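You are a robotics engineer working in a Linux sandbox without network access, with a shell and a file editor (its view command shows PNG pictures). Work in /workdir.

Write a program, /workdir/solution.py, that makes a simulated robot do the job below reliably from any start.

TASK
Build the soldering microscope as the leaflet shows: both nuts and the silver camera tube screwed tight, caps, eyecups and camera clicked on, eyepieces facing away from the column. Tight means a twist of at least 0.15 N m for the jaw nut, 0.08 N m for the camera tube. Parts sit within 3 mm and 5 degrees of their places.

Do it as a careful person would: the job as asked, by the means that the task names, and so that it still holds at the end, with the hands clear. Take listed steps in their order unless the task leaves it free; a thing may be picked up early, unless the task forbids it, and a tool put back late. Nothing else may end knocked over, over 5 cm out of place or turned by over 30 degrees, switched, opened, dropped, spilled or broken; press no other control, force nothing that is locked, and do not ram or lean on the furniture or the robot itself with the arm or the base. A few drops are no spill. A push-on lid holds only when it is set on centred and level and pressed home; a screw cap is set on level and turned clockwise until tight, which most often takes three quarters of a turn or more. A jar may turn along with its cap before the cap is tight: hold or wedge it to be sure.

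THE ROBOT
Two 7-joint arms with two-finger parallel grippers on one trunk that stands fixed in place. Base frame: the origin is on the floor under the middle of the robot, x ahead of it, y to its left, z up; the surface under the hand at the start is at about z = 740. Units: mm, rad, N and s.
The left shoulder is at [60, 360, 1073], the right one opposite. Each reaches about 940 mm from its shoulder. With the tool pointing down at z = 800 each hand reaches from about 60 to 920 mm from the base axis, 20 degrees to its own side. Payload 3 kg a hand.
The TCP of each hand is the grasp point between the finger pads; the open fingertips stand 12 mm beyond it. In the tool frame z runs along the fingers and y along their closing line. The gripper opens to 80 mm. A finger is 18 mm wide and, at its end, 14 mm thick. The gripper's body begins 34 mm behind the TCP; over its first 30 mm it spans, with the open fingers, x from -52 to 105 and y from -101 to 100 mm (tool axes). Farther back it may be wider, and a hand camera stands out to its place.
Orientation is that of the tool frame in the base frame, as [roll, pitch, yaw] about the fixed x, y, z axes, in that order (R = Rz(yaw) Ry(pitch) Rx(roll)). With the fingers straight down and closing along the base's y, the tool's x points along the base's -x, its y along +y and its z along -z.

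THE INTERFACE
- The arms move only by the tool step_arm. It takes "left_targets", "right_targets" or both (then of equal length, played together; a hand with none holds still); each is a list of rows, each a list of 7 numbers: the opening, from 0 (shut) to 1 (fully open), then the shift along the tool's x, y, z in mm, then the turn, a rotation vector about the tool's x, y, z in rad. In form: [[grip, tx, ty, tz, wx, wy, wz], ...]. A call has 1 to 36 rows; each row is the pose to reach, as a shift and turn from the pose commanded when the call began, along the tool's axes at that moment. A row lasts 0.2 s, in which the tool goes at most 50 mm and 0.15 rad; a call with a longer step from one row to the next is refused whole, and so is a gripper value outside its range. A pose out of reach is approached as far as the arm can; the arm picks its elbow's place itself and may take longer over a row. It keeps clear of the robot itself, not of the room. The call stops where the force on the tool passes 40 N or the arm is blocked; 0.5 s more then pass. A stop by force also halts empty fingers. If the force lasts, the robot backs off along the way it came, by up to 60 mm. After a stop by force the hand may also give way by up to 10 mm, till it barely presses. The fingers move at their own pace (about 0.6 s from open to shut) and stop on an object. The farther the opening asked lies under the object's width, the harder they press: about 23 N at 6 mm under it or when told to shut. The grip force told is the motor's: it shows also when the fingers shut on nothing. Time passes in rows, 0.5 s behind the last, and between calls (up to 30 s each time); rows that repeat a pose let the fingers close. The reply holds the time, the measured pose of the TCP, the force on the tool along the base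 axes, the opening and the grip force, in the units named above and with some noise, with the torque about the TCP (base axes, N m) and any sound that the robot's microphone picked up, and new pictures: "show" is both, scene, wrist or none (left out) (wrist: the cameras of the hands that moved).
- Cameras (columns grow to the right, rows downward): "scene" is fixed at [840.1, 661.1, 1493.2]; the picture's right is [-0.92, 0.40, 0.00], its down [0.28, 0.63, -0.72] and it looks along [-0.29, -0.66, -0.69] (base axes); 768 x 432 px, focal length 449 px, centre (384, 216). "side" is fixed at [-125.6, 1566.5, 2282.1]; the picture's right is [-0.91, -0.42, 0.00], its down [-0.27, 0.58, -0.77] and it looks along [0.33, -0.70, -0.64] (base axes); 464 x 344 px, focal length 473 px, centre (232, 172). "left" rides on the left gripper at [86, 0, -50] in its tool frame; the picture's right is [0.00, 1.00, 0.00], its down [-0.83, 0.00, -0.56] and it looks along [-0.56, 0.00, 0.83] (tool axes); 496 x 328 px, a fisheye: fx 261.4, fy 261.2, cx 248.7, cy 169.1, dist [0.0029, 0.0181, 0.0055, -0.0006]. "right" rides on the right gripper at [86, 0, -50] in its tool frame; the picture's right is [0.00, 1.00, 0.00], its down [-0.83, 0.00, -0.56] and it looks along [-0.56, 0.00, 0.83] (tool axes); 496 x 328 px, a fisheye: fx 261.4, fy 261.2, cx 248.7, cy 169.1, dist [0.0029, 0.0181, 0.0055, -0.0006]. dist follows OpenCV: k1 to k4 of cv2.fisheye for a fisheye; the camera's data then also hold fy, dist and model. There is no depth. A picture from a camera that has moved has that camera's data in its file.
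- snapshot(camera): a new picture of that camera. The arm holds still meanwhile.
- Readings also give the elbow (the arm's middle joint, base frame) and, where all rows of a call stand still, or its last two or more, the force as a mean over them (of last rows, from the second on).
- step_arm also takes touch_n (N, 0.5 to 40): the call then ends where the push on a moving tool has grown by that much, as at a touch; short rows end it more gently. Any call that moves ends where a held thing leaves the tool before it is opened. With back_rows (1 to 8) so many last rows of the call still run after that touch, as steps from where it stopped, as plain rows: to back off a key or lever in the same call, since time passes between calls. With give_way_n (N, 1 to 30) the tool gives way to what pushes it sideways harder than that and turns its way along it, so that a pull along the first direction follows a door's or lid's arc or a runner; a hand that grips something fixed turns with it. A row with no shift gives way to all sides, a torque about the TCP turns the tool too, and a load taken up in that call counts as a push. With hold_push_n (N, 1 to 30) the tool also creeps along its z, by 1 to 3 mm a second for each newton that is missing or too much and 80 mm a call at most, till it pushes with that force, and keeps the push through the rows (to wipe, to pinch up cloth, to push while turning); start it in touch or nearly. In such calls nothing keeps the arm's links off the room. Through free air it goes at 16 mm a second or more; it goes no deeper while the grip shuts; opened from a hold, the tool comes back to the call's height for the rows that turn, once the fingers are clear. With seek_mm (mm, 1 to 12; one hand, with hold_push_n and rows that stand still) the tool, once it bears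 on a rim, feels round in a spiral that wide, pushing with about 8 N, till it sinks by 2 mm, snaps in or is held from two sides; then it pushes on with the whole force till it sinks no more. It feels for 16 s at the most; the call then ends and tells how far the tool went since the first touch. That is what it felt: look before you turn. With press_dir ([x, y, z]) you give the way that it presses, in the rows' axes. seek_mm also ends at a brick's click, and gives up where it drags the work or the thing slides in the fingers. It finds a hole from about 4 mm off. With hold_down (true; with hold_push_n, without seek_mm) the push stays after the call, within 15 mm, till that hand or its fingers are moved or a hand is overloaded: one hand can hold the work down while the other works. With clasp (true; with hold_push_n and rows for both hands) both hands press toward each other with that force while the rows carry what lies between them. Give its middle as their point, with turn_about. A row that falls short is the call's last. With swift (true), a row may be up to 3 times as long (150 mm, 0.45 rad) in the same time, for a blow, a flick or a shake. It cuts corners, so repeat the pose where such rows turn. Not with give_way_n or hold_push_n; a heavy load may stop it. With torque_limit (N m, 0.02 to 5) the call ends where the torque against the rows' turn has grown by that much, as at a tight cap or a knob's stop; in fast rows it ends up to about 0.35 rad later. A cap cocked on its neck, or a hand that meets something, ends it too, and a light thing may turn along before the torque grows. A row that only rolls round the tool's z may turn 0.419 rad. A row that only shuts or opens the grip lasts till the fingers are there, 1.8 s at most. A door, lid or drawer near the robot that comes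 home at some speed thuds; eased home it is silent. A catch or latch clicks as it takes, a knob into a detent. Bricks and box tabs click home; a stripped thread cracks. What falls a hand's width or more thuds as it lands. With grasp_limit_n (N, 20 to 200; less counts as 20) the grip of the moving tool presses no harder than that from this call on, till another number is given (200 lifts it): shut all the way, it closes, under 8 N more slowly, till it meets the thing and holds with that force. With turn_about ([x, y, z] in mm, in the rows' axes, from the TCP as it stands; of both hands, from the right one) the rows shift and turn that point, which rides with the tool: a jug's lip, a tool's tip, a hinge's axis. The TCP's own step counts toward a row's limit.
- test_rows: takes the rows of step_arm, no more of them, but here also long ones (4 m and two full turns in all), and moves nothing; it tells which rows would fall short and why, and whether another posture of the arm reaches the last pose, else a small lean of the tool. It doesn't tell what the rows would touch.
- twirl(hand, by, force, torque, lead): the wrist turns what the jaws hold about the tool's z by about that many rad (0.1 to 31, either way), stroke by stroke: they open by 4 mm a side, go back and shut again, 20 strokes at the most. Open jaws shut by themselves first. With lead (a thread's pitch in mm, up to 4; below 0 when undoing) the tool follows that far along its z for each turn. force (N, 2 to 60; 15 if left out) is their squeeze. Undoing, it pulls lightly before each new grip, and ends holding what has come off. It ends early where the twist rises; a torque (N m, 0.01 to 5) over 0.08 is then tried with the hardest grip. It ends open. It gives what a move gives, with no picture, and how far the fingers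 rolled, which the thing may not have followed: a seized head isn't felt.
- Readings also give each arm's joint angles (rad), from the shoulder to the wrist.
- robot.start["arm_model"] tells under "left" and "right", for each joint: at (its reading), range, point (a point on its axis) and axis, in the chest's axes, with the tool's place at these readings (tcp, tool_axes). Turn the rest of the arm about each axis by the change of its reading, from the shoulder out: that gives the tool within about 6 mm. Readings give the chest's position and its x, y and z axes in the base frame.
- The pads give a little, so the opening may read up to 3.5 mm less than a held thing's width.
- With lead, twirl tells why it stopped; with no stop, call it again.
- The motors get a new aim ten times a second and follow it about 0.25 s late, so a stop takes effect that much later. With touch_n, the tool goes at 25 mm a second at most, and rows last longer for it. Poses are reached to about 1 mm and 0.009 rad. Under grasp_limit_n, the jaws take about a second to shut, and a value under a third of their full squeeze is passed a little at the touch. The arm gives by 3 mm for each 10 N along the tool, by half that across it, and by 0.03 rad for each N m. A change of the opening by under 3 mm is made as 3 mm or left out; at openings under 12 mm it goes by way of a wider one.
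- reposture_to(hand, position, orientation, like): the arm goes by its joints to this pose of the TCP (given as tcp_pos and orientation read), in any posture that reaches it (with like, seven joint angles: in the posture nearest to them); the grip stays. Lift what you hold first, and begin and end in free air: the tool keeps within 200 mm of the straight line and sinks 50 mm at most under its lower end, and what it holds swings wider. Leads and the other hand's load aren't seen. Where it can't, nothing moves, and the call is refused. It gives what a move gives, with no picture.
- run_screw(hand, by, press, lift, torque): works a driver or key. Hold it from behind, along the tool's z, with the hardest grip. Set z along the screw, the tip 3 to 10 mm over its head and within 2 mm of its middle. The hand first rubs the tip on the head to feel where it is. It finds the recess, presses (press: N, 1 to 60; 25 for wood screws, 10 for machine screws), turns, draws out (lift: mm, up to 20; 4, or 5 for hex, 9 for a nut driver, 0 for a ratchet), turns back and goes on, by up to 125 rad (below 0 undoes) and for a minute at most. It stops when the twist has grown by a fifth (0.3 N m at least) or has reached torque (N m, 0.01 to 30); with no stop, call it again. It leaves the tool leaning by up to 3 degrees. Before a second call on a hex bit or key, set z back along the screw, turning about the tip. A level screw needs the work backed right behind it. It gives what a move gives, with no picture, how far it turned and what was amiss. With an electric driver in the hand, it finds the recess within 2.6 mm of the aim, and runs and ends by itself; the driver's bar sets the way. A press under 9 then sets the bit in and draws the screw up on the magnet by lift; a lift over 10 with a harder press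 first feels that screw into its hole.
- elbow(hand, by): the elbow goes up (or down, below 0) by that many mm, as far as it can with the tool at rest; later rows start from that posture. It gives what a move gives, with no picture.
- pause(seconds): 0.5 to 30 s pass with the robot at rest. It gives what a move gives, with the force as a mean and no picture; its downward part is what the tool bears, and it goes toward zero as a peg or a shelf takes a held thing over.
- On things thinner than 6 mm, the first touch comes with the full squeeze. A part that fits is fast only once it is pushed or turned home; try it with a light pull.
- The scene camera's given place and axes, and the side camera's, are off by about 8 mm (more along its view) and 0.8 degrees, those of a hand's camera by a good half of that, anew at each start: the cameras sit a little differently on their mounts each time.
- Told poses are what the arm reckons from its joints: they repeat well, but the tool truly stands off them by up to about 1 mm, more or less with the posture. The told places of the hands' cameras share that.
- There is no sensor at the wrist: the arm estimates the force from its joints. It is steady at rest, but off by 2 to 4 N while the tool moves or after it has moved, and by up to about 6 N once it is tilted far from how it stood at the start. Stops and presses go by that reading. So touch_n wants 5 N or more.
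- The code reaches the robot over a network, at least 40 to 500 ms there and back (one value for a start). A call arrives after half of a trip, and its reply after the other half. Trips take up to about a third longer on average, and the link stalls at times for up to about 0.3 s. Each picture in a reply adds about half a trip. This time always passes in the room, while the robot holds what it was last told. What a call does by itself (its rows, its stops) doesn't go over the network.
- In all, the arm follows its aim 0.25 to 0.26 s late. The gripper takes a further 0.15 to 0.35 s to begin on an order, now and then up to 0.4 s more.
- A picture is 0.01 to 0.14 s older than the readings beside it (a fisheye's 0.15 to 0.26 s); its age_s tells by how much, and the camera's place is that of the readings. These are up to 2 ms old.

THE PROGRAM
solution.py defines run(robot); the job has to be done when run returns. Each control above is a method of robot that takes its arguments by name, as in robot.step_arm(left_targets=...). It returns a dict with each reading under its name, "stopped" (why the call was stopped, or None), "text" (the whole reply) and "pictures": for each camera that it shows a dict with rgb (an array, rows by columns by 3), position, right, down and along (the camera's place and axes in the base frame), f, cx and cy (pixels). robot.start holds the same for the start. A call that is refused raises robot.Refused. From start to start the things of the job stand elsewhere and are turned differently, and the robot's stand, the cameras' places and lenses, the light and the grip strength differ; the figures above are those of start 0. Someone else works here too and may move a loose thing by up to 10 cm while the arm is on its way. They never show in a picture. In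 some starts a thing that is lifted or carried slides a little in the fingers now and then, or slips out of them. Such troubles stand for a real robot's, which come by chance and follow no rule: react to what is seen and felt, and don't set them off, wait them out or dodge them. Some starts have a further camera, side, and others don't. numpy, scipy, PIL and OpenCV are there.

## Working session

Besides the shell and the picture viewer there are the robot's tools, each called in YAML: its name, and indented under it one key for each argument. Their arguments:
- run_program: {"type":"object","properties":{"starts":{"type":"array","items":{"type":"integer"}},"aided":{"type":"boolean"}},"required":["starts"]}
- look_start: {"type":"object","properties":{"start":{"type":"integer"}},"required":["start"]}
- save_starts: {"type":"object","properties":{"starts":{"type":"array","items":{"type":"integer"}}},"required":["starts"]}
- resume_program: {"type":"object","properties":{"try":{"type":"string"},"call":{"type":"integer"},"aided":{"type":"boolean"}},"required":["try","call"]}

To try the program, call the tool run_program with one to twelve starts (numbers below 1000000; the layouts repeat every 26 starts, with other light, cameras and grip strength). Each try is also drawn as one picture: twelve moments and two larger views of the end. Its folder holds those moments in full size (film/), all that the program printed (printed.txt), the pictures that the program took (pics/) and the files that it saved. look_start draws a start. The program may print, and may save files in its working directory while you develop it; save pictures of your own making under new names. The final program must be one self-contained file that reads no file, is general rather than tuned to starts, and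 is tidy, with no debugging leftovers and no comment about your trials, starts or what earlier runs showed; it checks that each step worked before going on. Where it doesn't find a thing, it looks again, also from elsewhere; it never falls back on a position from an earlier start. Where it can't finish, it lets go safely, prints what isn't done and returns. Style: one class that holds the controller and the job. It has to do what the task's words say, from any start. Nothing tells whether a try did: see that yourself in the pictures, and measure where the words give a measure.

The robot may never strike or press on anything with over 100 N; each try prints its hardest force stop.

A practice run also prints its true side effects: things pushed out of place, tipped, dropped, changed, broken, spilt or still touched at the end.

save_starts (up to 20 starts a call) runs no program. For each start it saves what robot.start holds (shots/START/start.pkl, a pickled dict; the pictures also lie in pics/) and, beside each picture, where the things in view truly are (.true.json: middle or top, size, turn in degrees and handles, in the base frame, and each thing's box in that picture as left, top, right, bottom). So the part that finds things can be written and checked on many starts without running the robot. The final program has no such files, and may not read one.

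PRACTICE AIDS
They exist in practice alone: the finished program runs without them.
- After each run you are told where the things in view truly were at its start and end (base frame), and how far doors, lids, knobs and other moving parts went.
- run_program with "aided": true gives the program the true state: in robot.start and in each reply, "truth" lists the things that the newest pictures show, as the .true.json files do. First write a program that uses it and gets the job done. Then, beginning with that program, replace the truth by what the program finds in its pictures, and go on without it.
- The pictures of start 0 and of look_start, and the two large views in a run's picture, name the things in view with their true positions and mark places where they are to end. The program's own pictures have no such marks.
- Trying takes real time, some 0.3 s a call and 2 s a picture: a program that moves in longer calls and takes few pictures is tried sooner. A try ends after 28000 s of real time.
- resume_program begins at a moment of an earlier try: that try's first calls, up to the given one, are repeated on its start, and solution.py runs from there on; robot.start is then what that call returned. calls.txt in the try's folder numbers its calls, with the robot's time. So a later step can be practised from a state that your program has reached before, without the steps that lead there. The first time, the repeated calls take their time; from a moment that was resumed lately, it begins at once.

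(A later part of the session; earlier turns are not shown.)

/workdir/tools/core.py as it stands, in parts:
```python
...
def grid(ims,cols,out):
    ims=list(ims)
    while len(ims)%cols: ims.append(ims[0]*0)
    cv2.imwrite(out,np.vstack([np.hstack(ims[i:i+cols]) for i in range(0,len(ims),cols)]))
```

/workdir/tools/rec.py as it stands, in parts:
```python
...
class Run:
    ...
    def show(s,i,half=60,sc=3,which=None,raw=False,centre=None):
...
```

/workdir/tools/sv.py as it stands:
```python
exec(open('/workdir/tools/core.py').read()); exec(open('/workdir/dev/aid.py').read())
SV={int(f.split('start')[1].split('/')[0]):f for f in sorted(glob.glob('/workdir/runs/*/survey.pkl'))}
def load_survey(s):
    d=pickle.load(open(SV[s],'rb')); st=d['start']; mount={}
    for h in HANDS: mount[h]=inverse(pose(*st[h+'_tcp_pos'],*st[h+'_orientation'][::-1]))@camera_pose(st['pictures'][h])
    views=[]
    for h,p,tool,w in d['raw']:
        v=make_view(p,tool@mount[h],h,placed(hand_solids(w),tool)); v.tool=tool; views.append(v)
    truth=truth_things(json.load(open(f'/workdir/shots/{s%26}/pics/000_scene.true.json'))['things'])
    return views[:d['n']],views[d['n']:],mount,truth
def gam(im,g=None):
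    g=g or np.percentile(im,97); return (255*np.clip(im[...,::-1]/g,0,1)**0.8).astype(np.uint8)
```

```bash
cd /workdir; cat dev/log.py dev/aid.py dev/r1.py tools/rec.py; ls runs/025_start0 runs/025_start0/pics; head -c 7000 runs/025_start0/trace.txt
```

```text
# ---- practice only: logging and checkpoints
import traceback,sys
REC=[]; NC=[0]; VERB=[False]; MB=MicroscopeBuilder; BRIEF=[]
def _t(line): open('trace.txt','a').write(line+'\n')
def _note(self,*a):
    line=' '.join(str(x) for x in a); _t('* '+line)
    if a[0] in('TROUBLE','ASIDE','SEARCH') or VERB[0]: BRIEF.append(f'#{NC[0]} '+line)
MB.note=_note
_call=MB.call
def _c(self,control,**o):
    try: r=_call(self,control,**o)
    finally: NC[0]+=1
    h=o.get('hand') or ('left' if 'left_targets' in o else 'right')
    if control!='snapshot':
        t=r['text']; extra=' | '.join(l for l in t.split('\n') if not l.startswith(('left_','right_','left joints','right joints','clock','chest','Picture','picture')) and l.strip())
        _t(f"  #{NC[0]} {control[:5]} {h[0]} {[k for k in o if k not in('hand','left_targets','right_targets','position','orientation','like')]} p={np.array(r[h+'_tcp_pos'])} F={np.array(r[h+'_wrist_force'])} Tz={r[h+'_ft_torque'][2]} w={r[h+'_grip_width']} g={r[h+'_finger_force']} t={r['clock']} {extra.replace('; the commanded pose now lies on the row'+chr(39)+'s line, as far along as the tool got','').replace('the force on the tool changed by as much as was asked','touch')[:400]}")
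        if 'heard' in extra and 'snap' not in extra: BRIEF.append(f'#{NC[0]} '+extra[extra.index('heard'):][:30])
    return r
MB.call=_c
_look=MB.look
def _l(self,hand,goal=None):
    v=_look(self,hand,goal); v.n=NC[0]; v.key=float(v.image[::37,::41].sum()); return v
MB.look=_l
_fit=fit
def fit(shape,T,doubt,views,scene,axes=None):
    it=_fit(shape,T,doubt,views,scene,axes); f=sys._getframe(1); loc=f.f_locals
    while f.f_code.co_name in('sight','<genexpr>','locate'): f=f.f_back
    who=f.f_code.co_name
    if who!='candidates':
        kind=[k for k in SHAPES if SHAPES[k] is shape]; kind=kind[0] if kind else '+'.join(t.kind for t in loc.get('things',[]))
        REC.append(dict(who=who,kind=kind,shape=shape,T0=T,T=it.T,doubt=doubt,axes=axes,scene=scene,support=it.support,call=NC[0],views=[{k:x for k,x in vars(v).items() if k not in('image','layers')} for v in views]))
        _t(f"  [{len(REC)-1}] {who} {kind} sup {it.support:.2f} seen {it.seen:.0f} move {it.move*[1,1,1,57,57,57]} err {it.error[:3]}")
    return it
def _wrap(name,before=None,after=None):
    old=getattr(MB,name)
    def new(self,*a,**k):
        if before: before(self,*a,**k)
        r=old(self,*a,**k)
        return after(self,r,*a,**k) if after else r
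    setattr(MB,name,new)
def _cands(self,r,kind,*a):
    r=list(r); _t(f'  cand {kind} '+' '.join(f'{i.T[0,3]:.0f},{i.T[1,3]:.0f}:{i.support:.2f}/{i.rival:.2f}' for i in r)); return r
_wrap('candidates',after=_cands)
_wrap('pick',lambda b,p:b.note('pick',p.thing.kind,p.thing.T[:3,3],p.take.hand,round(p.take.grip.tilt/DEG),p.take.grip.T[:3,3],p.take.grip.skew,round(p.take.cost,1),round(p.put.cost,1)))
_wrap('set_down',lambda b,s:b.note('ASIDE',b.held[s.hand].kind,s.T[:2,3].round()))
_wrap('look_about',lambda b,p:b.note('SEARCH',[k for k in KIT if b.missing(k)],p[:2].round()))
_wrap('push_home',lambda b,s:b.note('TROUBLE push_home',s.name) or BRIEF.append(f'#{NC[0]} push_home {s.name}'))
_wrap('persist',lambda b,f,*a:save(b,a[0].name if a else f.__name__))
def _short(self,r,hand,step,seat):
    self.note('inserted',r,to_twist(inverse(self.built[step.support].T@seat)@self.tool(hand)@self.held[hand].in_hand)*[1,1,1,57,57,57],self.sounds)
    if not r: BRIEF.append(f'#{NC[0]} not in: {step.name}')
    return r
_wrap('insert',after=_short)
def save(b,name):
    pickle.dump(({k:v for k,v in vars(b).items() if k not in('robot',)}|{'now':{k:v for k,v in b.now.items() if k not in('pictures','truth')}},NC[0]),open(f'ck_{name.replace(" ","_")}.pkl','wb')); _t(f"== before {name} call {NC[0]} clock {b.now['clock']} cpu {time.process_time():.0f}")
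def load(robot,path):
    b=MB.__new__(MB); d,NC[0]=pickle.load(open(path,'rb')); vars(b).update(d); b.robot=robot; b.now=d.get('now',{})|dict(robot.start); b.sounds=[]
    if 'stance' not in d:
        b.stance=dict.fromkeys(HANDS); b.hints={k:[] for k in KIT}; b.chance=np.random.default_rng(0)
        for t in b.things: t.T=rigid(t.T); t.support=None; t.lift=None; t.fast=False
        for st in STEPS:
            if st.name in b.built: b.built[st.name].support=b.built[st.support]; b.built[st.name].fast=True
    return b
def finish(b):
    save(b,'end'); pickle.dump(REC,open('rec.pkl','wb')); print('; '.join(BRIEF)[-1800:]); print('calls',NC[0],'clock',b.now['clock'],'cpu',round(time.process_time()))
def guarded(b,f):
    try: f()
    except Exception: traceback.print_exc(file=sys.stdout)
    finish(b)
def run(robot):
    b=MB(robot); guarded(b,b.build)
def resume(robot,run,name,last=None):
    import glob
    b=load(robot,glob.glob(f'/workdir/runs/{run}_*')[0]+f'/ck_{name.replace(" ","_")}.pkl'); names=[s.name for s in STEPS]
    def go():
        for st in STEPS[names.index(name) if name in names else 0:names.index(last)+1 if last else None]: b.persist(b.do,st)
    guarded(b,go)

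# ---- practice only
import pickle,json,time,os
np.set_printoptions(precision=2,suppress=True,linewidth=170)
def truth_things(things):
    out=[]
    for t in things:
        x,y,z=t['centre']; a=t['yaw']*DEG; T=pose(x,y,740,a); n=t['name']
        m={'microscope base':[('base',pose(yaw=PI/2))],'board holder':[('holder',pose())],'phone circuit board':[('board',pose(z=12)),('tray',pose())],
           'holder jaw':[('jaw',pose(4.4,yaw=PI))],'square column':[('column',pose(z=5)),('block',pose())],'height sleeve':[('sleeve',pose())],
           'focus arm':[('arm',pose(yaw=PI/2)@pose(61.5))],'ring light':[('ring',pose())],'objective lens':[('lens',pose())],
           'microscope head':[('head',pose(yaw=PI/2)@pose(11.3,0,4)),('stand',pose(yaw=PI/2)@pose(11.3))],'eyepiece':[('eyepiece',pose())],'jaw nut':[('nut',pose())],'column cap':[('cap',pose())]}.get(n,[])
        out+=[SimpleNamespace(kind=k,T=T@o) for k,o in m]
    return out
def run(robot):
    VERB[0]=True; resume(robot,'010','first nut','second nut')
exec(open('/workdir/tools/sv.py').read())
from PIL import Image
class Run:
    def __init__(s,n):
        s.d=glob.glob(f'/workdir/runs/{n}*')[0]; s.R=pickle.load(open(s.d+'/rec.pkl','rb'))
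        s.files=sorted(f for f in glob.glob(s.d+'/pics/*.png'))
    def view(s,d):
        v=SimpleNamespace(**d); f=d.get('file')
        if f is None:
            if not hasattr(s,'J'): s.J=[(f,json.load(open(f[:-3]+'json'))) for f in s.files if f[-8:-4] in('left','ight')]
            fs=sorted((x for x in s.J if v.hand in x[0]),key=lambda x:np.linalg.norm(np.array(x[1]['position'])-apply(v.tool,[86,0,-50]))+100*np.linalg.norm(np.array(x[1]['right'])-v.tool[:3,1]))
            f=fs[0][0]
            if 'key' in d: f=min((x[0] for x in fs[:4]),key=lambda f:abs(cv2.GaussianBlur(np.array(Image.open(f).convert('RGB'),np.float32),(0,0),0.6)[::37,::41].sum()-d['key']))
        v.image=cv2.GaussianBlur(np.array(Image.open(f).convert('RGB'),np.float32),(0,0),0.6); v.file=f; return v
    def show(s,i,half=60,sc=3,which=None,raw=False,centre=None):
        r=s.R[i]; out=[]
        for k,d in enumerate(r['views']):
            if which is not None and k not in [w%len(r['views']) for w in which]: continue
            v=s.view(d); S=placed(r['shape'],r['T']); c=S['T'][:,:3,3].mean(0) if centre is None else apply(r['T'],centre)
            if raw: out.append(overlay(v,None,None,c,half,sc,label=f'{i} raw'))
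            out.append(overlay(v,S,r['scene'],c,half,sc,label=f"{i} {r['who']} {r['kind']} {r['support']:.2f}"))
        return out
runs/025_start0:
calls.txt
ck_end.pkl
ck_first_nut.pkl
film
film.png
pics
printed.txt
rec.pkl
solution.py
trace.txt

runs/025_start0/pics:
1072_right.json
1072_right.png
1073_right.json
1073_right.png
1074_right.json
1074_right.png
169_right.json
169_right.png
174_right.json
174_right.png
175_right.json
175_right.png
180_right.json
180_right.png
184_right.json
184_right.png
185_right.json
185_right.png
186_right.json
186_right.png
188_right.json
188_right.png
196_right.json
196_right.png
197_right.json
197_right.png
198_right.json
198_right.png
201_right.json
201_right.png
202_right.json
202_right.png
203_right.json
203_right.png
380_right.json
380_right.png
381_right.json
381_right.png
383_right.json
383_right.png
556_right.json
556_right.png
557_right.json
557_right.png
558_right.json
558_right.png
729_right.json
729_right.png
730_right.json
730_right.png
731_right.json
731_right.png
901_right.json
901_right.png
902_right.json
902_right.png
903_right.json
903_right.png
== before first nut call 137 clock 319.3 cpu 1
* pick nut [ 455.67 -268.77  740.16] right 15 [ 0.   0.  15.8] 0.0 0.7 0.2
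  #138 repos l [] p=[ 329.8  410.2 1300.1] F=[ 2.  -0.1 -1.6] Tz=0.03 w=43.8 g=0.0 t=325.5 
  #139 repos r [] p=[553.9  15.2 990.2] F=[ 1.8  0.2 -2.2] Tz=0.0 w=43.8 g=0.0 t=327.1 
  #140 repos r [] p=[ 455.8 -269.   826.1] F=[ 2.  -0.4 -1.8] Tz=-0.01 w=43.8 g=0.0 t=329.8 
  #141 step_ r ['show'] p=[ 455.9 -268.3  825.8] F=[ 1.6 -0.6 -1.5] Tz=-0.03 w=33.6 g=0.1 t=331.6 
  [0] pick nut sup 0.59 seen 46 move [ 0.01  0.22 -0.03 -0.   -0.    0.  ] err [0.52 0.36 0.65]
  #142 step_ r ['show'] p=[ 455.5 -269.   780.8] F=[1.6 0.2 0.1] Tz=-0.03 w=33.6 g=0.1 t=333.5 
  [1] pick nut sup 0.61 seen 100 move [ 0.17  0.05  0.02 -0.   -0.    0.  ] err [0.44 0.3  0.51]
  #143 step_ r ['touch_n'] p=[ 456.1 -268.3  755.9] F=[ 2.7 -0.1  0.9] Tz=-0.04 w=33.6 g=0.1 t=335.5 
  #144 step_ r [] p=[ 456.1 -268.3  756. ] F=[2.6 0.  0.8] Tz=-0.04 w=23.1 g=22.4 t=337.6 
  #145 step_ r [] p=[ 456.  -268.6  770.7] F=[ 2.2  0.6 -1.9] Tz=-0.04 w=23.1 g=22.4 t=339.2 
  #146 step_ r [] p=[ 455.9 -268.1  825.8] F=[ 0.6  0.1 -1.1] Tz=-0.04 w=23.1 g=22.7 t=340.4 
  #147 step_ r ['show'] p=[ 455.9 -268.2  825.6] F=[ 0.3  0.1 -0.8] Tz=-0.05 w=23.1 g=22.3 t=341.8 
  [2] gauge nut sup 0.39 seen 69 move [ 0.    0.16 -0.   -0.07 -0.11 -0.02] err [0.19 0.25 0.18]
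  [3] gauge nut sup 0.39 seen 68 move [-2.2   0.07  1.2  -0.03 -0.82 -0.01] err [0.86 0.25 0.55]
  [4] gauge nut sup 0.56 seen 65 move [-6.92  0.12  2.02 -0.03  8.21 -0.02] err [0.57 0.26 0.72]
  #148 repos r [] p=[558.  -78.5 990. ] F=[ 0.  -0.3 -0.6] Tz=-0.02 w=23.1 g=22.7 t=346.1 
  #149 repos r [] p=[557.9 -78.7 861.7] F=[ 2.1 -1.1  0. ] Tz=-0.06 w=23.1 g=22.7 t=347.6 
  #150 step_ r ['show'] p=[557.9 -78.6 861.4] F=[ 2.1 -1.2  0.8] Tz=-0.01 w=23.1 g=23.0 t=349.0 
  #151 step_ r ['show'] p=[503.4 -46.1 861.5] F=[ 1.9 -0.7 -1.1] Tz=0.07 w=23.1 g=22.8 t=351.2 
  #152 step_ r ['show'] p=[628.2 -37.3 860.6] F=[ 0.6 -1.2 -0.7] Tz=-0.07 w=23.1 g=22.7 t=353.4 
  #153 step_ r [] p=[557.1 -78.6 861.1] F=[ 1.1  2.  -1.3] Tz=-0.03 w=23.1 g=22.9 t=355.0 
  [5] gauge nut sup 0.52 seen 178 move [-0.04  0.12  0.01 -0.03  0.02 -0.01] err [0.18 0.22 0.17]
  [6] gauge nut sup 0.52 seen 171 move [-0.27  0.12  0.23 -0.05 -0.26 -0.02] err [0.41 0.22 0.48]
  [7] gauge nut sup 0.52 seen 172 move [-0.29  0.12  0.28 -0.05 -0.39 -0.02] err [0.41 0.22 0.5 ]
  [8] locate_work base+holder+board+jaw sup 0.38 seen 1220 move [ 0.3   0.46 -0.33  0.04 -0.01 -0.08] err [0.26 0.26 0.25]
  [9] insert holder sup 0.50 seen 469 move [-0.19  0.02  0.05 -0.06  0.08  0.11] err [0.25 0.26 0.22]
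  #154 step_ r ['show'] p=[564.  -79.9 825.7] F=[ 0.8 -1.2 -0.5] Tz=0.01 w=23.1 g=23.0 t=357.2 
  [10] gauge nut sup 0.54 seen 65 move [-0.03  0.06  0.02 -0.02  0.01 -0.01] err [0.19 0.26 0.18]
  [11] gauge nut sup 0.56 seen 63 move [-0.4   0.05  0.45 -0.02 -0.56 -0.01] err [0.56 0.26 0.66]
  [12] gauge nut sup 0.56 seen 63 move [-0.44  0.04  0.54 -0.02 -0.79 -0.01] err [0.58 0.26 0.74]
  #155 step_ r [] p=[563.8 -80.  816.7] F=[ 2.2 -0.8  1.2] Tz=0.03 w=23.1 g=22.3 t=358.9 
  #156 step_ r ['touch_n'] p=[563.8 -80.6 811.3] F=[-0.1 -1.3  0.7] Tz=0.13 w=23.1 g=22.7 t=360.5 
  #157 step_ r [] p=[563.8 -80.6 811.3] F=[ 0.  -1.3  1.2] Tz=0.13 w=23.1 g=22.9 t=361.8 
* inserted True [-0.06  0.54  3.08  0.23 -0.    0.05] []
  #158 step_ r [] p=[563.8 -80.6 811.2] F=[ 0.  -1.3  0.5] Tz=0.12 w=33.3 g=0.0 t=363.4 
  #159 step_ r [] p=[563.5 -79.5 826.4] F=[ 0.7 -1.  -1.5] Tz=-0.11 w=33.3 g=0.0 t=364.9 
  #160 step_ r [] p=[563.6 -80.3 861. ] F=[ 0.1 -0.3 -0.5] Tz=0.04 w=33.3 g=0.0 t=365.9 
  #161 step_ r ['show'] p=[564.  -80.1 861.2] F=[ 0.2 -0.5  0.1] Tz=0.02 w=33.3 g=0.0 t=367.4 
  #162 step_ r ['show'] p=[ 493.8 -121.2  861.9] F=[ 0.8 -0.6 -1.5] Tz=-0.09 w=33.3 g=0.1 t=369.5 
  #163 step_ r ['show'] p=[517.  -13.1 861.4] F=[ 0.5 -1.2 -2.1] Tz=0.0 w=33.3 g=0.1 t=371.6 
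  #164 step_ r [] p=[564.6 -81.2 861.2] F=[-0.1  0.5 -0.8] Tz=0.01 w=33.3 g=0.1 t=373.3 
  [13] locate_work base+holder+board+jaw sup 0.36 seen 1150 move [ 0.12 -0.05 -0.09  0.06  0.06  0.04] err [0.26 0.26 0.26]
  [14] put nut sup 0.10 seen 169 move [ 0.31 -2.09 -0.52  0.04 -0.01  0.  ] err [0.33 0.34 0.59]
* off first nut False [0. 0. 0. 0. 0. 0.]
  #165 repos r [] p=[557.4 -78.2 863.7] F=[ 1.9 -1.3 -0.6] Tz=0.04 w=33.3 g=0.2 t=377.9 
  #166 step_ r ['show'] p=[557.5 -78.2 863.6] F=[ 1.9 -1.2 -0.6] Tz=0.03 w=33.3 g=0.1 t=379.3 
  #167 step_ r ['show'] p=[495.  -69.3 864.4] F=[2.3 0.2 0.3] Tz=0.06 w=33.3 g=0.1 t=381.6 
  #168 step_ r ['show'] p=[529.8  -2.2 864.3] F=[ 0.6 -0.5  0.7] Tz=0.02 w=33.3 g=0.1 t=383.4 
  #169 step_ r [] p=[557.3 -79.1 864. ] F=[ 2.9  0.1 -0.9] Tz=-0.03 w=33.3 g=0.0 t=385.0 
  [15] locate_work base+holder+board+nut+jaw sup 0.31 seen 1496 move [ 0.25 -0.16  0.1   0.08  0.01 -0.02] err [0.25 0.26 0.25]
  #170 step_ r [] p=[557.9 -78.4 830.8] F=[ 1.6 -1.7 -1.2] Tz=-0.01 w=33.3 g=0.0 t=386.3 
  #171 step_ r ['touch_n'] p=[557.4 -78.5 808.9] F=[-0.7 -0.4  0.7] Tz=0.02 w=33.3 g=0.1 t=388.1 
* screw right 0.0 -0.3 1.7
  #172 step_ r [] p=[557.6 -78.5 809.7] F=[ 1.9  0.7 -0.2] Tz=-0.08 w=33.3 g=0.0 t=390.2 
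  #173 step_ r [] p=[558.  -79.1 809.6] F=[ 0.3 -2.4  1.4] Tz=0.01 w=14.7 g=0.1 t=392.6 
  #174 step_ r [] p=[558.6 -79.7 810.5] F=[ 1.2 -3.1  2.2] Tz=-0.11 w=33.6 g=0.1 t=394.3 
* stroke 2.0 0.12 14.7
  #175 step_ r [] p=[557.4 -78.4 809. ] F=[ 2.3 -0.6 -1. ] Tz=-0.1 w=33.9 g=0.1 t=398.6 
  #176 step_ r [] p=[557.6 -78.2 809.3] F=[ 1.3 -0.3 -0.2] Tz=-0.1 w=15.9 g=0.0 t=401.1 
  #177 step_ r [] p=[557.6 -78.3 809.2] F=[ 1.3 -0.2 -0.4] Tz=-0.08 w=33.9 g=0.1 t=402.7 
* stroke 4.0 -0.02 15.9
  #178 step_ r [] p=[557.5 -78.8 808. ] F=[-0.1 -0.1 -0.1] Tz=0.06 w=33.9 g=0.0 t=406.9 
  #179 step_ r [] p=[557.4 -79.4 808.1] F=[0.9 0.4 0.5] Tz=0.0 w=15.9 g=0.0 t=409.4 
  #180 step_ r [] p=[557.2 -78.9 808.2] F=[1.6 0.2 0.1] Tz=0.02 w=33.9 g=0.1 t=411.1 
* stroke 6.0 -0.02 15.9
  #181 step_ r [] p=[557.8 -78.8 808.6] F=[ 0.3  0.  -1.6] Tz=-0.02 w=33.9 g=0.1 t=415.3 
  #182 step_ r [] p=[557.8 -78.1 808.3] F=[ 0.6 -0.4 -1.2] Tz=0.06 w=15.9 g=0.0 t=417.6 
  #183 step_ r [] p=[558.1 -79.1 808.5] F=[ 0.6 -0.5 -0.5] Tz=-0.01 w=33.9 g=0.1 t=419.3 
* stroke 8.0 0.07 15.9
  #184 step_ r [] p=[557.5 -78.  807.8] F=[2.1 0.1 1.9] Tz=-0.06 w=33.9 g=0.1 t=423.5 
  #185 step_ r [] p=[557.3 -78.  807.5] F=[ 1.3 -0.3  0.7] Tz=-0.01 w=15.9 g=0.0 t=425.8 
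  #186 step_ r [] p=[557.6 -78.1 807.5] F=[ 0.9 -0.3  0. ] Tz=-0.01 w=33.9 g=0.1 t=427.4 
* stroke 10.0 0.0 15.9
  #187 step_ r [] p=[557.7 -78.  807.9] F=[-0.7  0.5 -0.9] Tz=-0.01 w=33.9 g=0.1 t=431.8 
  #188 step_ r [] p=[558.3 -78.8 807.1] F=[ 0.4 -0.8 -1.1] Tz=0.03 w=15.9 g=0.0 t=434.2 
  #189 step_ r [] p=[557.8 -78.8 807.4] F=[ 1.6 -0.5 -0.9] Tz=-0.04 w=33.9 g=0.0 t=435.9 
* stroke 12.0 0.07 15.9
  #190 step_ r [] p=[557.5 -78.9 807. ] F=[ 0.9  0.9 -0.4] Tz=-0.02 w=33.9 g=0.1 t=440.1 
  #191 step_ r [] p=[557.7 -79.6 807.4] F=[ 1.3 -0.4 -0.8] Tz=-0.05 w=15.9 g=0.0 t=442.6 
  
```

```bash
cd /workdir; export OMP_NUM_THREADS=1 OPENBLAS_NUM_THREADS=1; cat tools/sv.py; cat > /tmp/a.py <<'E'
exec(open('/workdir/tools/rec.py').read())
r=Run('025')
ims=r.show(1,60,3,[-1],True)+r.show(2,60,3,None,True)+r.show(4,60,3)+r.show(10,60,3,None,True)+r.show(14,60,3,[0],True)
grid(ims,3,'/workdir/view/a.png')
E
python /tmp/a.py
```

```text
exec(open('/workdir/tools/core.py').read()); exec(open('/workdir/dev/aid.py').read())
SV={int(f.split('start')[1].split('/')[0]):f for f in sorted(glob.glob('/workdir/runs/*/survey.pkl'))}
def load_survey(s):
    d=pickle.load(open(SV[s],'rb')); st=d['start']; mount={}
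    for h in HANDS: mount[h]=inverse(pose(*st[h+'_tcp_pos'],*st[h+'_orientation'][::-1]))@camera_pose(st['pictures'][h])
    views=[]
    for h,p,tool,w in d['raw']:
        v=make_view(p,tool@mount[h],h,placed(hand_solids(w),tool)); v.tool=tool; views.append(v)
    truth=truth_things(json.load(open(f'/workdir/shots/{s%26}/pics/000_scene.true.json'))['things'])
    return views[:d['n']],views[d['n']:],mount,truth
def gam(im,g=None):
    g=g or np.percentile(im,97); return (255*np.clip(im[...,::-1]/g,0,1)**0.8).astype(np.uint8)
```

View /workdir/view/a.png

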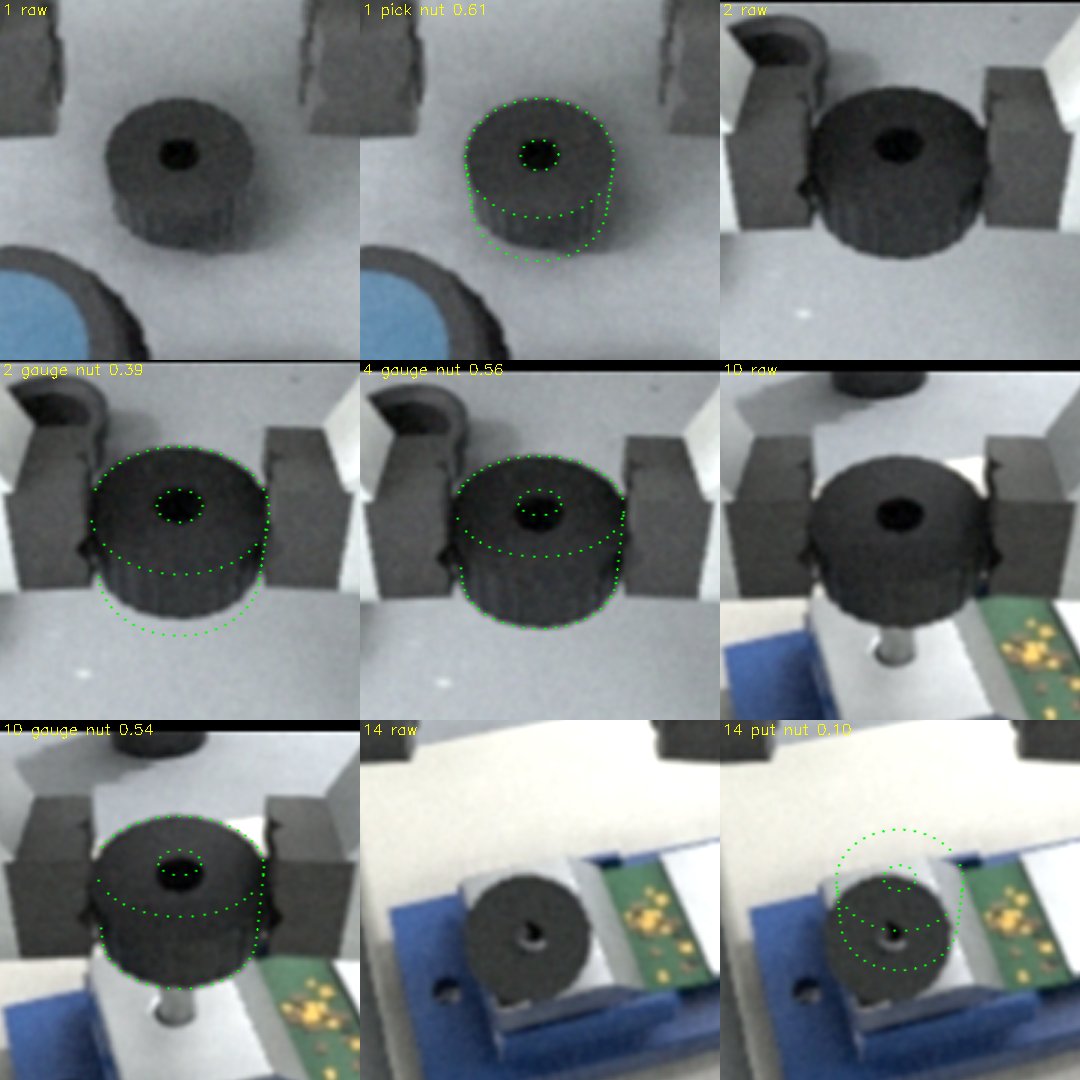

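```bash
cd /workdir; cat tools/dimfit.py; cat dev/c6_fit.py dev/c3_view.py
```

```text
def dimfit(make,p0,sig,groups,widths=(2,1.2,0.8,0.8),posesig=(2,2,1,.02,.02,.03)):
    """groups: list of [T, views, scene(,posesig)]; fits dims p (dict) and one pose per group"""
    keys=list(sig); p=dict(p0); nk=len(keys)
    def pts(m,e):
        k=e.source[:,3].astype(int); sc=m['half'][k].copy(); b=e.source[:,4]>0; sc[b,:2]=m['bore'][k][b]
        return np.einsum('nij,nj->ni',m['T'][k,:3,:3],e.source[:,:3]*sc)+m['T'][k,:3,3]
    nv=sum(len(g[1]) for g in groups); n=nk+6*len(groups)+3*nv
    pri=np.r_[[sig[k] for k in keys],np.concatenate([g[3] if len(g)>3 else posesig for g in groups]),np.full(3*nv,0.3)]; x=np.zeros(n); T0=[g[0] for g in groups]
    for w in widths:
        obs=[]; j=0
        for gi,g in enumerate(groups):
            for v in g[1]:
                v2=SimpleNamespace(**vars(v)); v2.T=shifted(v.T,x[nk+6*len(groups)+3*j:][:3]); v2.off=x[nk+6*len(groups)+3*j:][:3].copy()
                e=visible_edges(v2,placed(make(p),g[0]),g[2],2.5)
                if len(e.points)>4: find_edges(v2,e,int(2*w+1)); obs.append((gi,j,v2,e))
                j+=1
        for it in range(3):
            A=np.diag(pri**-2.); b=-x/pri**2; m=make(p); ms=[make({**p,k:p[k]+0.01}) for k in keys]; tot=seen=0
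            for gi,j,v,e in obs:
                T=groups[gi][0]; at=nk+6*len(groups)+3*j; own=pts(m,e); P=apply(T,own)-(x[at:at+3]-v.off); miss,wt=match_edges(v,e,P,w); sl=edge_slopes(v,e,P)
                J=np.zeros((len(P),n)); J[:,:nk]=np.stack([dot((pts(q,e)-own)@T[:3,:3].T,sl)*100 for q in ms],1); J[:,nk+6*gi:][:,:6]=twist_slopes(T,P,sl); J[:,at:at+3]=-sl
                A+=J.T@(J*wt[:,None])/w**2; b+=J.T@(wt*miss)/w**2; tot+=wt.sum(); seen+=e.trust.sum()
            C=np.linalg.inv(A); x+=C@b
            for i,k in enumerate(keys): p[k]=p0[k]+x[i]
            for gi,g in enumerate(groups): g[0]=T0[gi]@from_twist(x[nk+6*gi:][:6])
    print('support',round(tot/seen,3),' '.join(f'{k}={p[k]:.2f}({np.sqrt(C[i,i]):.2f})' for i,k in enumerate(keys)))
    return p


# ---------------------------------------------------------------- fitting shapes to pictures

VIEW_DOUBT = np.array([0.2, 0.2, 0.2, 0.0006, 0.0006, 0.0006])
MOUNT_DOUBT = np.array([6.0, 6.0, 6.0, 0.012, 0.012, 0.012])
TRIAL_MOVES = np.vstack([np.zeros(6), qmc.Halton(6, seed=0).random(1000) * 4 - 2])


def guess(shape, T, doubt, axes=None):
    """A shape at a pose, with the doubt of each shift and turn along some axes (else level ones)."""
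    return SimpleNamespace(shape=shape, T=T, start=T, doubt=np.array(doubt, float), move=np.zeros(6),
                           axes=pose(*T[:3, 3]) if axes is None else axes, support=0.0, seen=0.0)


def level_doubt(shift, turn, height=0.5, tilt=1e-4):
    return [shift, shift, height, tilt, tilt, turn]


def twist_slopes(axes, points, slope):
    """How the misses change with a small shift and turn of the points along some axes."""
    local = slope @ axes[:3, :3]
    return np.c_[local, np.cross(apply(inverse(axes), points), local)]


def set_move(item, move):
    item.move = move
    item.T = rigid(item.axes @ from_twist(move) @ inverse(item.axes) @ item.start)


def sightings(item, views, scene, reach):
    """The item's edge points in each view that shows it, searched so many pixels to each side."""
    found = []
    for k, view in enumerate(views):
        solids = placed(item.shape, item.T)
        centres = solids["T"][:, :3, 3]
        margin = np.linalg.norm(solids["half"], axis=1) / np.linalg.norm(centres - view.T[:3, 3], axis=1)
        if in_picture(view, project(view, centres), -margin[:, None] * view.focal[0]).any():
            edges = visible_edges(view, solids, scene)
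            if len(edges.points) >= 5:
                find_edges(view, edges, reach)
                found.append((k, edges, apply(inverse(item.T), edges.points)))
    return found


def coarse_fit(item, views, scene):
    """Tries moves all over the item's range of doubt, improves the best few and keeps the best."""
    radius = np.linalg.norm(apply(inverse(item.axes) @ item.T, item.shape["T"][:, :3, 3]), axis=1).max() + 15
    span = np.linalg.norm(item.doubt[:3]) + radius * np.linalg.norm(item.doubt[3:])
    nearest = min(np.linalg.norm(view.T[:3, 3] - item.axes[:3, 3]) for view in views)
    reach = int(np.clip(2 * span * views[0].focal[0] / nearest, 4, 26))
    rows = [np.c_[twist_slopes(item.axes, e.points, edge_slopes(views[k], e, e.points)) * item.doubt,
                  e.trust, e.offset, e.strength ** 2 / (e.strength ** 2 + 1)]
            for k, e, _ in sightings(item, views, scene, reach)]
    if not rows:
        return
    rows = np.vstack(rows).astype(np.float32)
    rows = rows[::1 + len(rows) // 450]
    slopes, trust, (offsets, clear) = rows[:, :6], rows[:, 6], np.split(rows[:, 7:], 2, 1)

    def judge(moves, width):
        misses = offsets - (moves.astype(np.float32) @ slopes.T)[..., None]
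        agreement = clear / (1 + (misses / width) ** 2)
        return agreement.max(2) @ trust * (1 - 0.008 * dot(moves, moves)), misses, agreement

    moves = TRIAL_MOVES[np.r_[0, np.argsort(-judge(TRIAL_MOVES, 1 + reach / 10)[0])[:20]]]
    for width in np.geomspace(1 + reach / 8, 1, 9):
        _, misses, agreement = judge(moves, width)
        best = agreement.argmax(2)[..., None]
        weights = np.take_along_axis(agreement, best, 2) ** 2 * trust[:, None] / width ** 2
        pull = (weights * np.take_along_axis(misses, best, 2))[..., 0] @ slopes - moves
        moves = moves + np.linalg.solve(slopes.T @ (weights * slopes) + np.eye(6), pull[..., None])[..., 0]
    set_move(item, moves[judge(moves, 1.0)[0].argmax()] * item.doubt)


def fine_fit(items, views, scene, widths=(2.0, 0.9), calibrate=False):
    """Moves the items till their edges lie on those in the views, and notes how well they do.

    Each view may be a little off. When calibrating, so may each camera's mount: these errors
    are returned.
    """
    doubt = np.concatenate([np.tile(MOUNT_DOUBT if calibrate else VIEW_DOUBT, 2),
                            np.tile(VIEW_DOUBT, len(views)), *[item.doubt for item in items]])
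    state = np.zeros((2 + len(views) + len(items), 6))
    state[2 + len(views):] = [item.move for item in items]
    moved = [SimpleNamespace(**vars(view)) for view in views]
    for width in widths:
        seen = [sightings(item, moved, join(scene, *[placed(o.shape, o.T) for o in items if o is not item]),
                          int(2 * width + 1)) for item in items]
        for _ in range(4):
            normal, pull = np.diag(doubt ** -2), -state.ravel() / doubt ** 2
            for i, item in enumerate(items):
                total, item.seen = 0.0, 0.0
                for k, edges, own in seen[i]:
                    points = apply(item.T, own)
                    miss, weight = match_edges(moved[k], edges, points, width)
                    slope = edge_slopes(moved[k], edges, points)
                    by_camera = -twist_slopes(moved[k].T, points, slope)
                    J = np.c_[by_camera, by_camera, twist_slopes(item.axes, points, slope)]
                    blocks = np.array([HANDS.index(views[k].hand), 2 + k, 2 + len(views) + i])
                    at = (6 * blocks[:, None] + np.arange(6)).ravel()
                    normal[np.ix_(at, at)] += J.T @ (J * weight[:, None]) / width ** 2
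                    pull[at] += J.T @ (weight * miss) / width ** 2
                    total, item.seen = total + weight.sum(), item.seen + edges.trust.sum()
                item.support = total / (item.seen + 3)
            spread_left = np.linalg.inv(normal)
            state += (spread_left @ pull).reshape(-1, 6)
            for k, view in enumerate(views):
                moved[k].T = view.T @ from_twist(state[HANDS.index(view.hand)] + state[2 + k])
            for i, item in enumerate(items, 2 + len(views)):
                set_move(item, state[i].copy())
                item.error = np.sqrt(np.diag(spread_left)[6 * i:6 * i + 6])
    return dict(zip(HANDS, state[:2]))


def fit(shape, T, doubt, views, scene, axes=None):
    item = guess(shape, T, doubt, axes)
    coarse_fit(item, views, scene)
    fine_fit([item], views, scene)
    return item


def information(view, solids, others, axes):
    """How firmly a view would fix the shifts and turns of the solids along some axes."""
    edges = visible_edges(view, solids, others, 6.0)
    J = twist_slopes(axes, edges.points, edge_slopes(view, edges, edges.points))
    return J.T @ (J * edges.trust[:, None]) * 20 / (edges.trust.sum() + 20)

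# ---------------------------------------------------------------- pictures

def camera_pose(picture):
    return frame([picture["right"], picture["down"], picture["along"]], picture["position"])


def make_view(picture, T, hand=None, blockers=None):
    """A picture with its camera's pose, and the solids that rode with that camera."""
    rgb = np.asarray(picture["rgb"], np.float32)
    return SimpleNamespace(
        image=cv2.GaussianBlur(rgb, (0, 0), 0.6), T=T, hand=hand,
        blockers=join() if blockers is None else blockers,
        focal=np.array([picture["f"], picture.get("fy", picture["f"])], float),
        centre=np.array([picture["cx"], picture["cy"]], float), lens=picture.get("dist"))


def changed_view(view, blockers, move=np.eye(4)):
    """The view with more things in the way, and moved together with them."""
    out = SimpleNamespace(**vars(view))
    out.T, out.blockers = move @ view.T, placed(join(view.blockers, blockers), move)
    return out


def lens_gain(lens, angle):
    t = angle * angle
    return 1 + t * (lens[0] + t * (lens[1] + t * (lens[2] + t * lens[3])))


def project(view, points):
    """The pixels at which points of the base frame appear."""
    q = (points - view.T[:3, 3]) @ view.T[:3, :3]
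    if view.lens is None:
        scale = 1 / np.maximum(q[..., 2], 1e-3)
    else:
        radius = np.hypot(q[..., 0], q[..., 1]) + 1e-9
        angle = np.minimum(np.arctan2(radius, q[..., 2]), 1.5)
        scale = angle * lens_gain(view.lens, angle) / radius
    return q[..., :2] * scale[..., None] * view.focal + view.centre


def pixel_rays(view, pixels):
    """The directions in the base frame along which pixels look."""
    flat = (pixels - view.centre) / view.focal
    if view.lens is None:
        return unit(np.concatenate([flat, np.ones_like(flat[..., :1])], -1)) @ view.T[:3, :3].T
    radius = np.linalg.norm(flat, axis=-1, keepdims=True) + 1e-9
    angle = radius
    for _ in range(5):
        angle = radius / lens_gain(view.lens, angle)
    return np.concatenate([flat / radius * np.sin(angle), np.cos(angle)], -1) @ view.T[:3, :3].T


def in_picture(view, pixels, margin=3):
    size = np.array(view.image.shape[1::-1])
    return ((pixels > margin) & (pixels < size - 1 - margin)).all(-1)


def sample(image, pixels):
    flat = pixels.reshape(len(pixels), -1, 2).astype(np.float32)
    values = cv2.remap(image, flat, None, cv2.INTER_LINEAR, borderMode=cv2.BORDER_REPLICATE)
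    return values.reshape(pixels.shape[:-1] + image.shape[2:])


def visible_edges(view, solids, others, pitch=3.5):
    """The edge points that the view should show clearly, with the colour step across each."""
    eye = view.T[:3, 3]
    spacing = pitch * np.linalg.norm(solids["T"][:, :3, 3].mean(0) - eye) / view.focal[0]
    points, tangents, source = edge_points(solids, eye, spacing)
    scene = join(solids, others, view.blockers)
    pixels = project(view, points)
    way = project(view, points + 0.2 * tangents) - pixels
    far = np.linalg.norm(points - eye, axis=1)
    keep = in_picture(view, pixels, 5) & (np.linalg.norm(way, axis=1) > 0.06 * view.focal[0] / far)
    keep[keep] = cast(scene, eye, unit(points[keep] - eye))[0] > far[keep] - 1.0
    points, pixels, far, source, tangents = points[keep], pixels[keep], far[keep], source[keep], tangents[keep]
    across = unit(way[keep])[:, ::-1] * [1, -1]
    probes = pixels[:, None] + across[:, None] * np.array([-2.6, -0.5, 0.5, 2.6])[:, None]
    colour, vague, depth = shade(scene, eye, pixel_rays(view, probes.reshape(-1, 2)))
    colour, vague, depth = colour.reshape(-1, 4, 3), vague.reshape(-1, 4), depth.reshape(-1, 4)
    steps = np.linalg.norm(np.diff(colour, axis=1), axis=2)
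    unsure = vague[:, 1] | vague[:, 2]
    jump = abs(depth[:, 1] - depth[:, 2]) > 4
    contrast = np.where(unsure & (jump | (steps[:, 1] > 0.05)), np.maximum(steps[:, 1], 0.3), steps[:, 1])
    trust = np.clip(contrast / 0.6, 0, 1) * np.clip(1.3 - steps[:, ::2].max(1) / (contrast + 1e-6), 0, 1)
    trust = np.where(jump & (contrast < 0.15), 0.12, trust)
    trust *= np.where(jump | (points[:, 2] > TABLE_Z + 1.5), 1.0, 0.3)
    keep = (trust > 0.1) & (depth.min(1) > far - 25)
    step = unit(colour[:, 2] - colour[:, 1]) * (steps[:, 1] > np.where(unsure, 0.9, 0.3))[:, None]
    return SimpleNamespace(points=points[keep], pixels=pixels[keep], across=across[keep],
                           tangents=tangents[keep], step=step[keep], trust=trust[keep], source=source[keep])


def edge_strength(change, level, step):
    """How clearly a change of colour shows an expected step (of any kind, if that is zero)."""
    size = np.where(step.any(-1), dot(change, step), 0.8 * np.sqrt(dot(change, change)))
    return np.maximum(size, 0) / (0.05 * level + 3.0)


def find_edges(view, edges, reach):
    """Notes the four clearest colour steps across each edge point: their offsets and strengths."""
    offsets = np.arange(-reach - 1, reach + 1.1, 0.5)
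    along = edges.across[:, ::-1] * [1, -1]
    line = edges.pixels[:, None] + edges.across[:, None] * offsets[:, None]
    profile = sum(sample(view.image, line + k * along[:, None]) for k in (-1.1, 0, 1.1)) / 3
    level = profile.mean((1, 2))[:, None]
    strength = edge_strength(profile[:, 2:] - profile[:, :-2], level, edges.step[:, None])
    strength = ndimage.gaussian_filter1d(strength, 0.8, axis=1)
    before, mid, after = strength[:, :-2], strength[:, 1:-1], strength[:, 2:]
    peaks = np.where((mid > before) & (mid >= after), mid, 0)
    spot = offsets[2:-2] + 0.25 * (before - after) / np.minimum(before - 2 * mid + after, -1e-9)
    top = np.argsort(-peaks, axis=1)[:, :4]
    edges.strength = np.take_along_axis(peaks, top, 1)
    edges.offset = np.where(edges.strength > 0, np.take_along_axis(spot, top, 1), 99.0)


def edge_slopes(view, edges, points):
    """By how many pixels each point moves across its edge for a mm along each base axis."""
    pixels = project(view, points)
    return np.stack([dot(project(view, points + 0.1 * e) - pixels, edges.across) * 10 for e in np.eye(3)], 1)


def match_edges(view, edges, points, width):
    """Each point's miss in pixels, and its weight."""
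    misses = edges.offset - dot(project(view, points) - edges.pixels, edges.across)[:, None]
    clear = edges.strength ** 2 / (edges.strength ** 2 + 1)
    weights = clear * edges.strength / (edges.strength.max(1, keepdims=True) + 1e-6)
    weights = weights / (1 + (misses / width) ** 2) ** 2
    best = weights.argmax(1)[:, None]
    return np.take_along_axis(misses, best, 1)[:, 0], np.take_along_axis(weights, best, 1)[:, 0] * edges.trust
```

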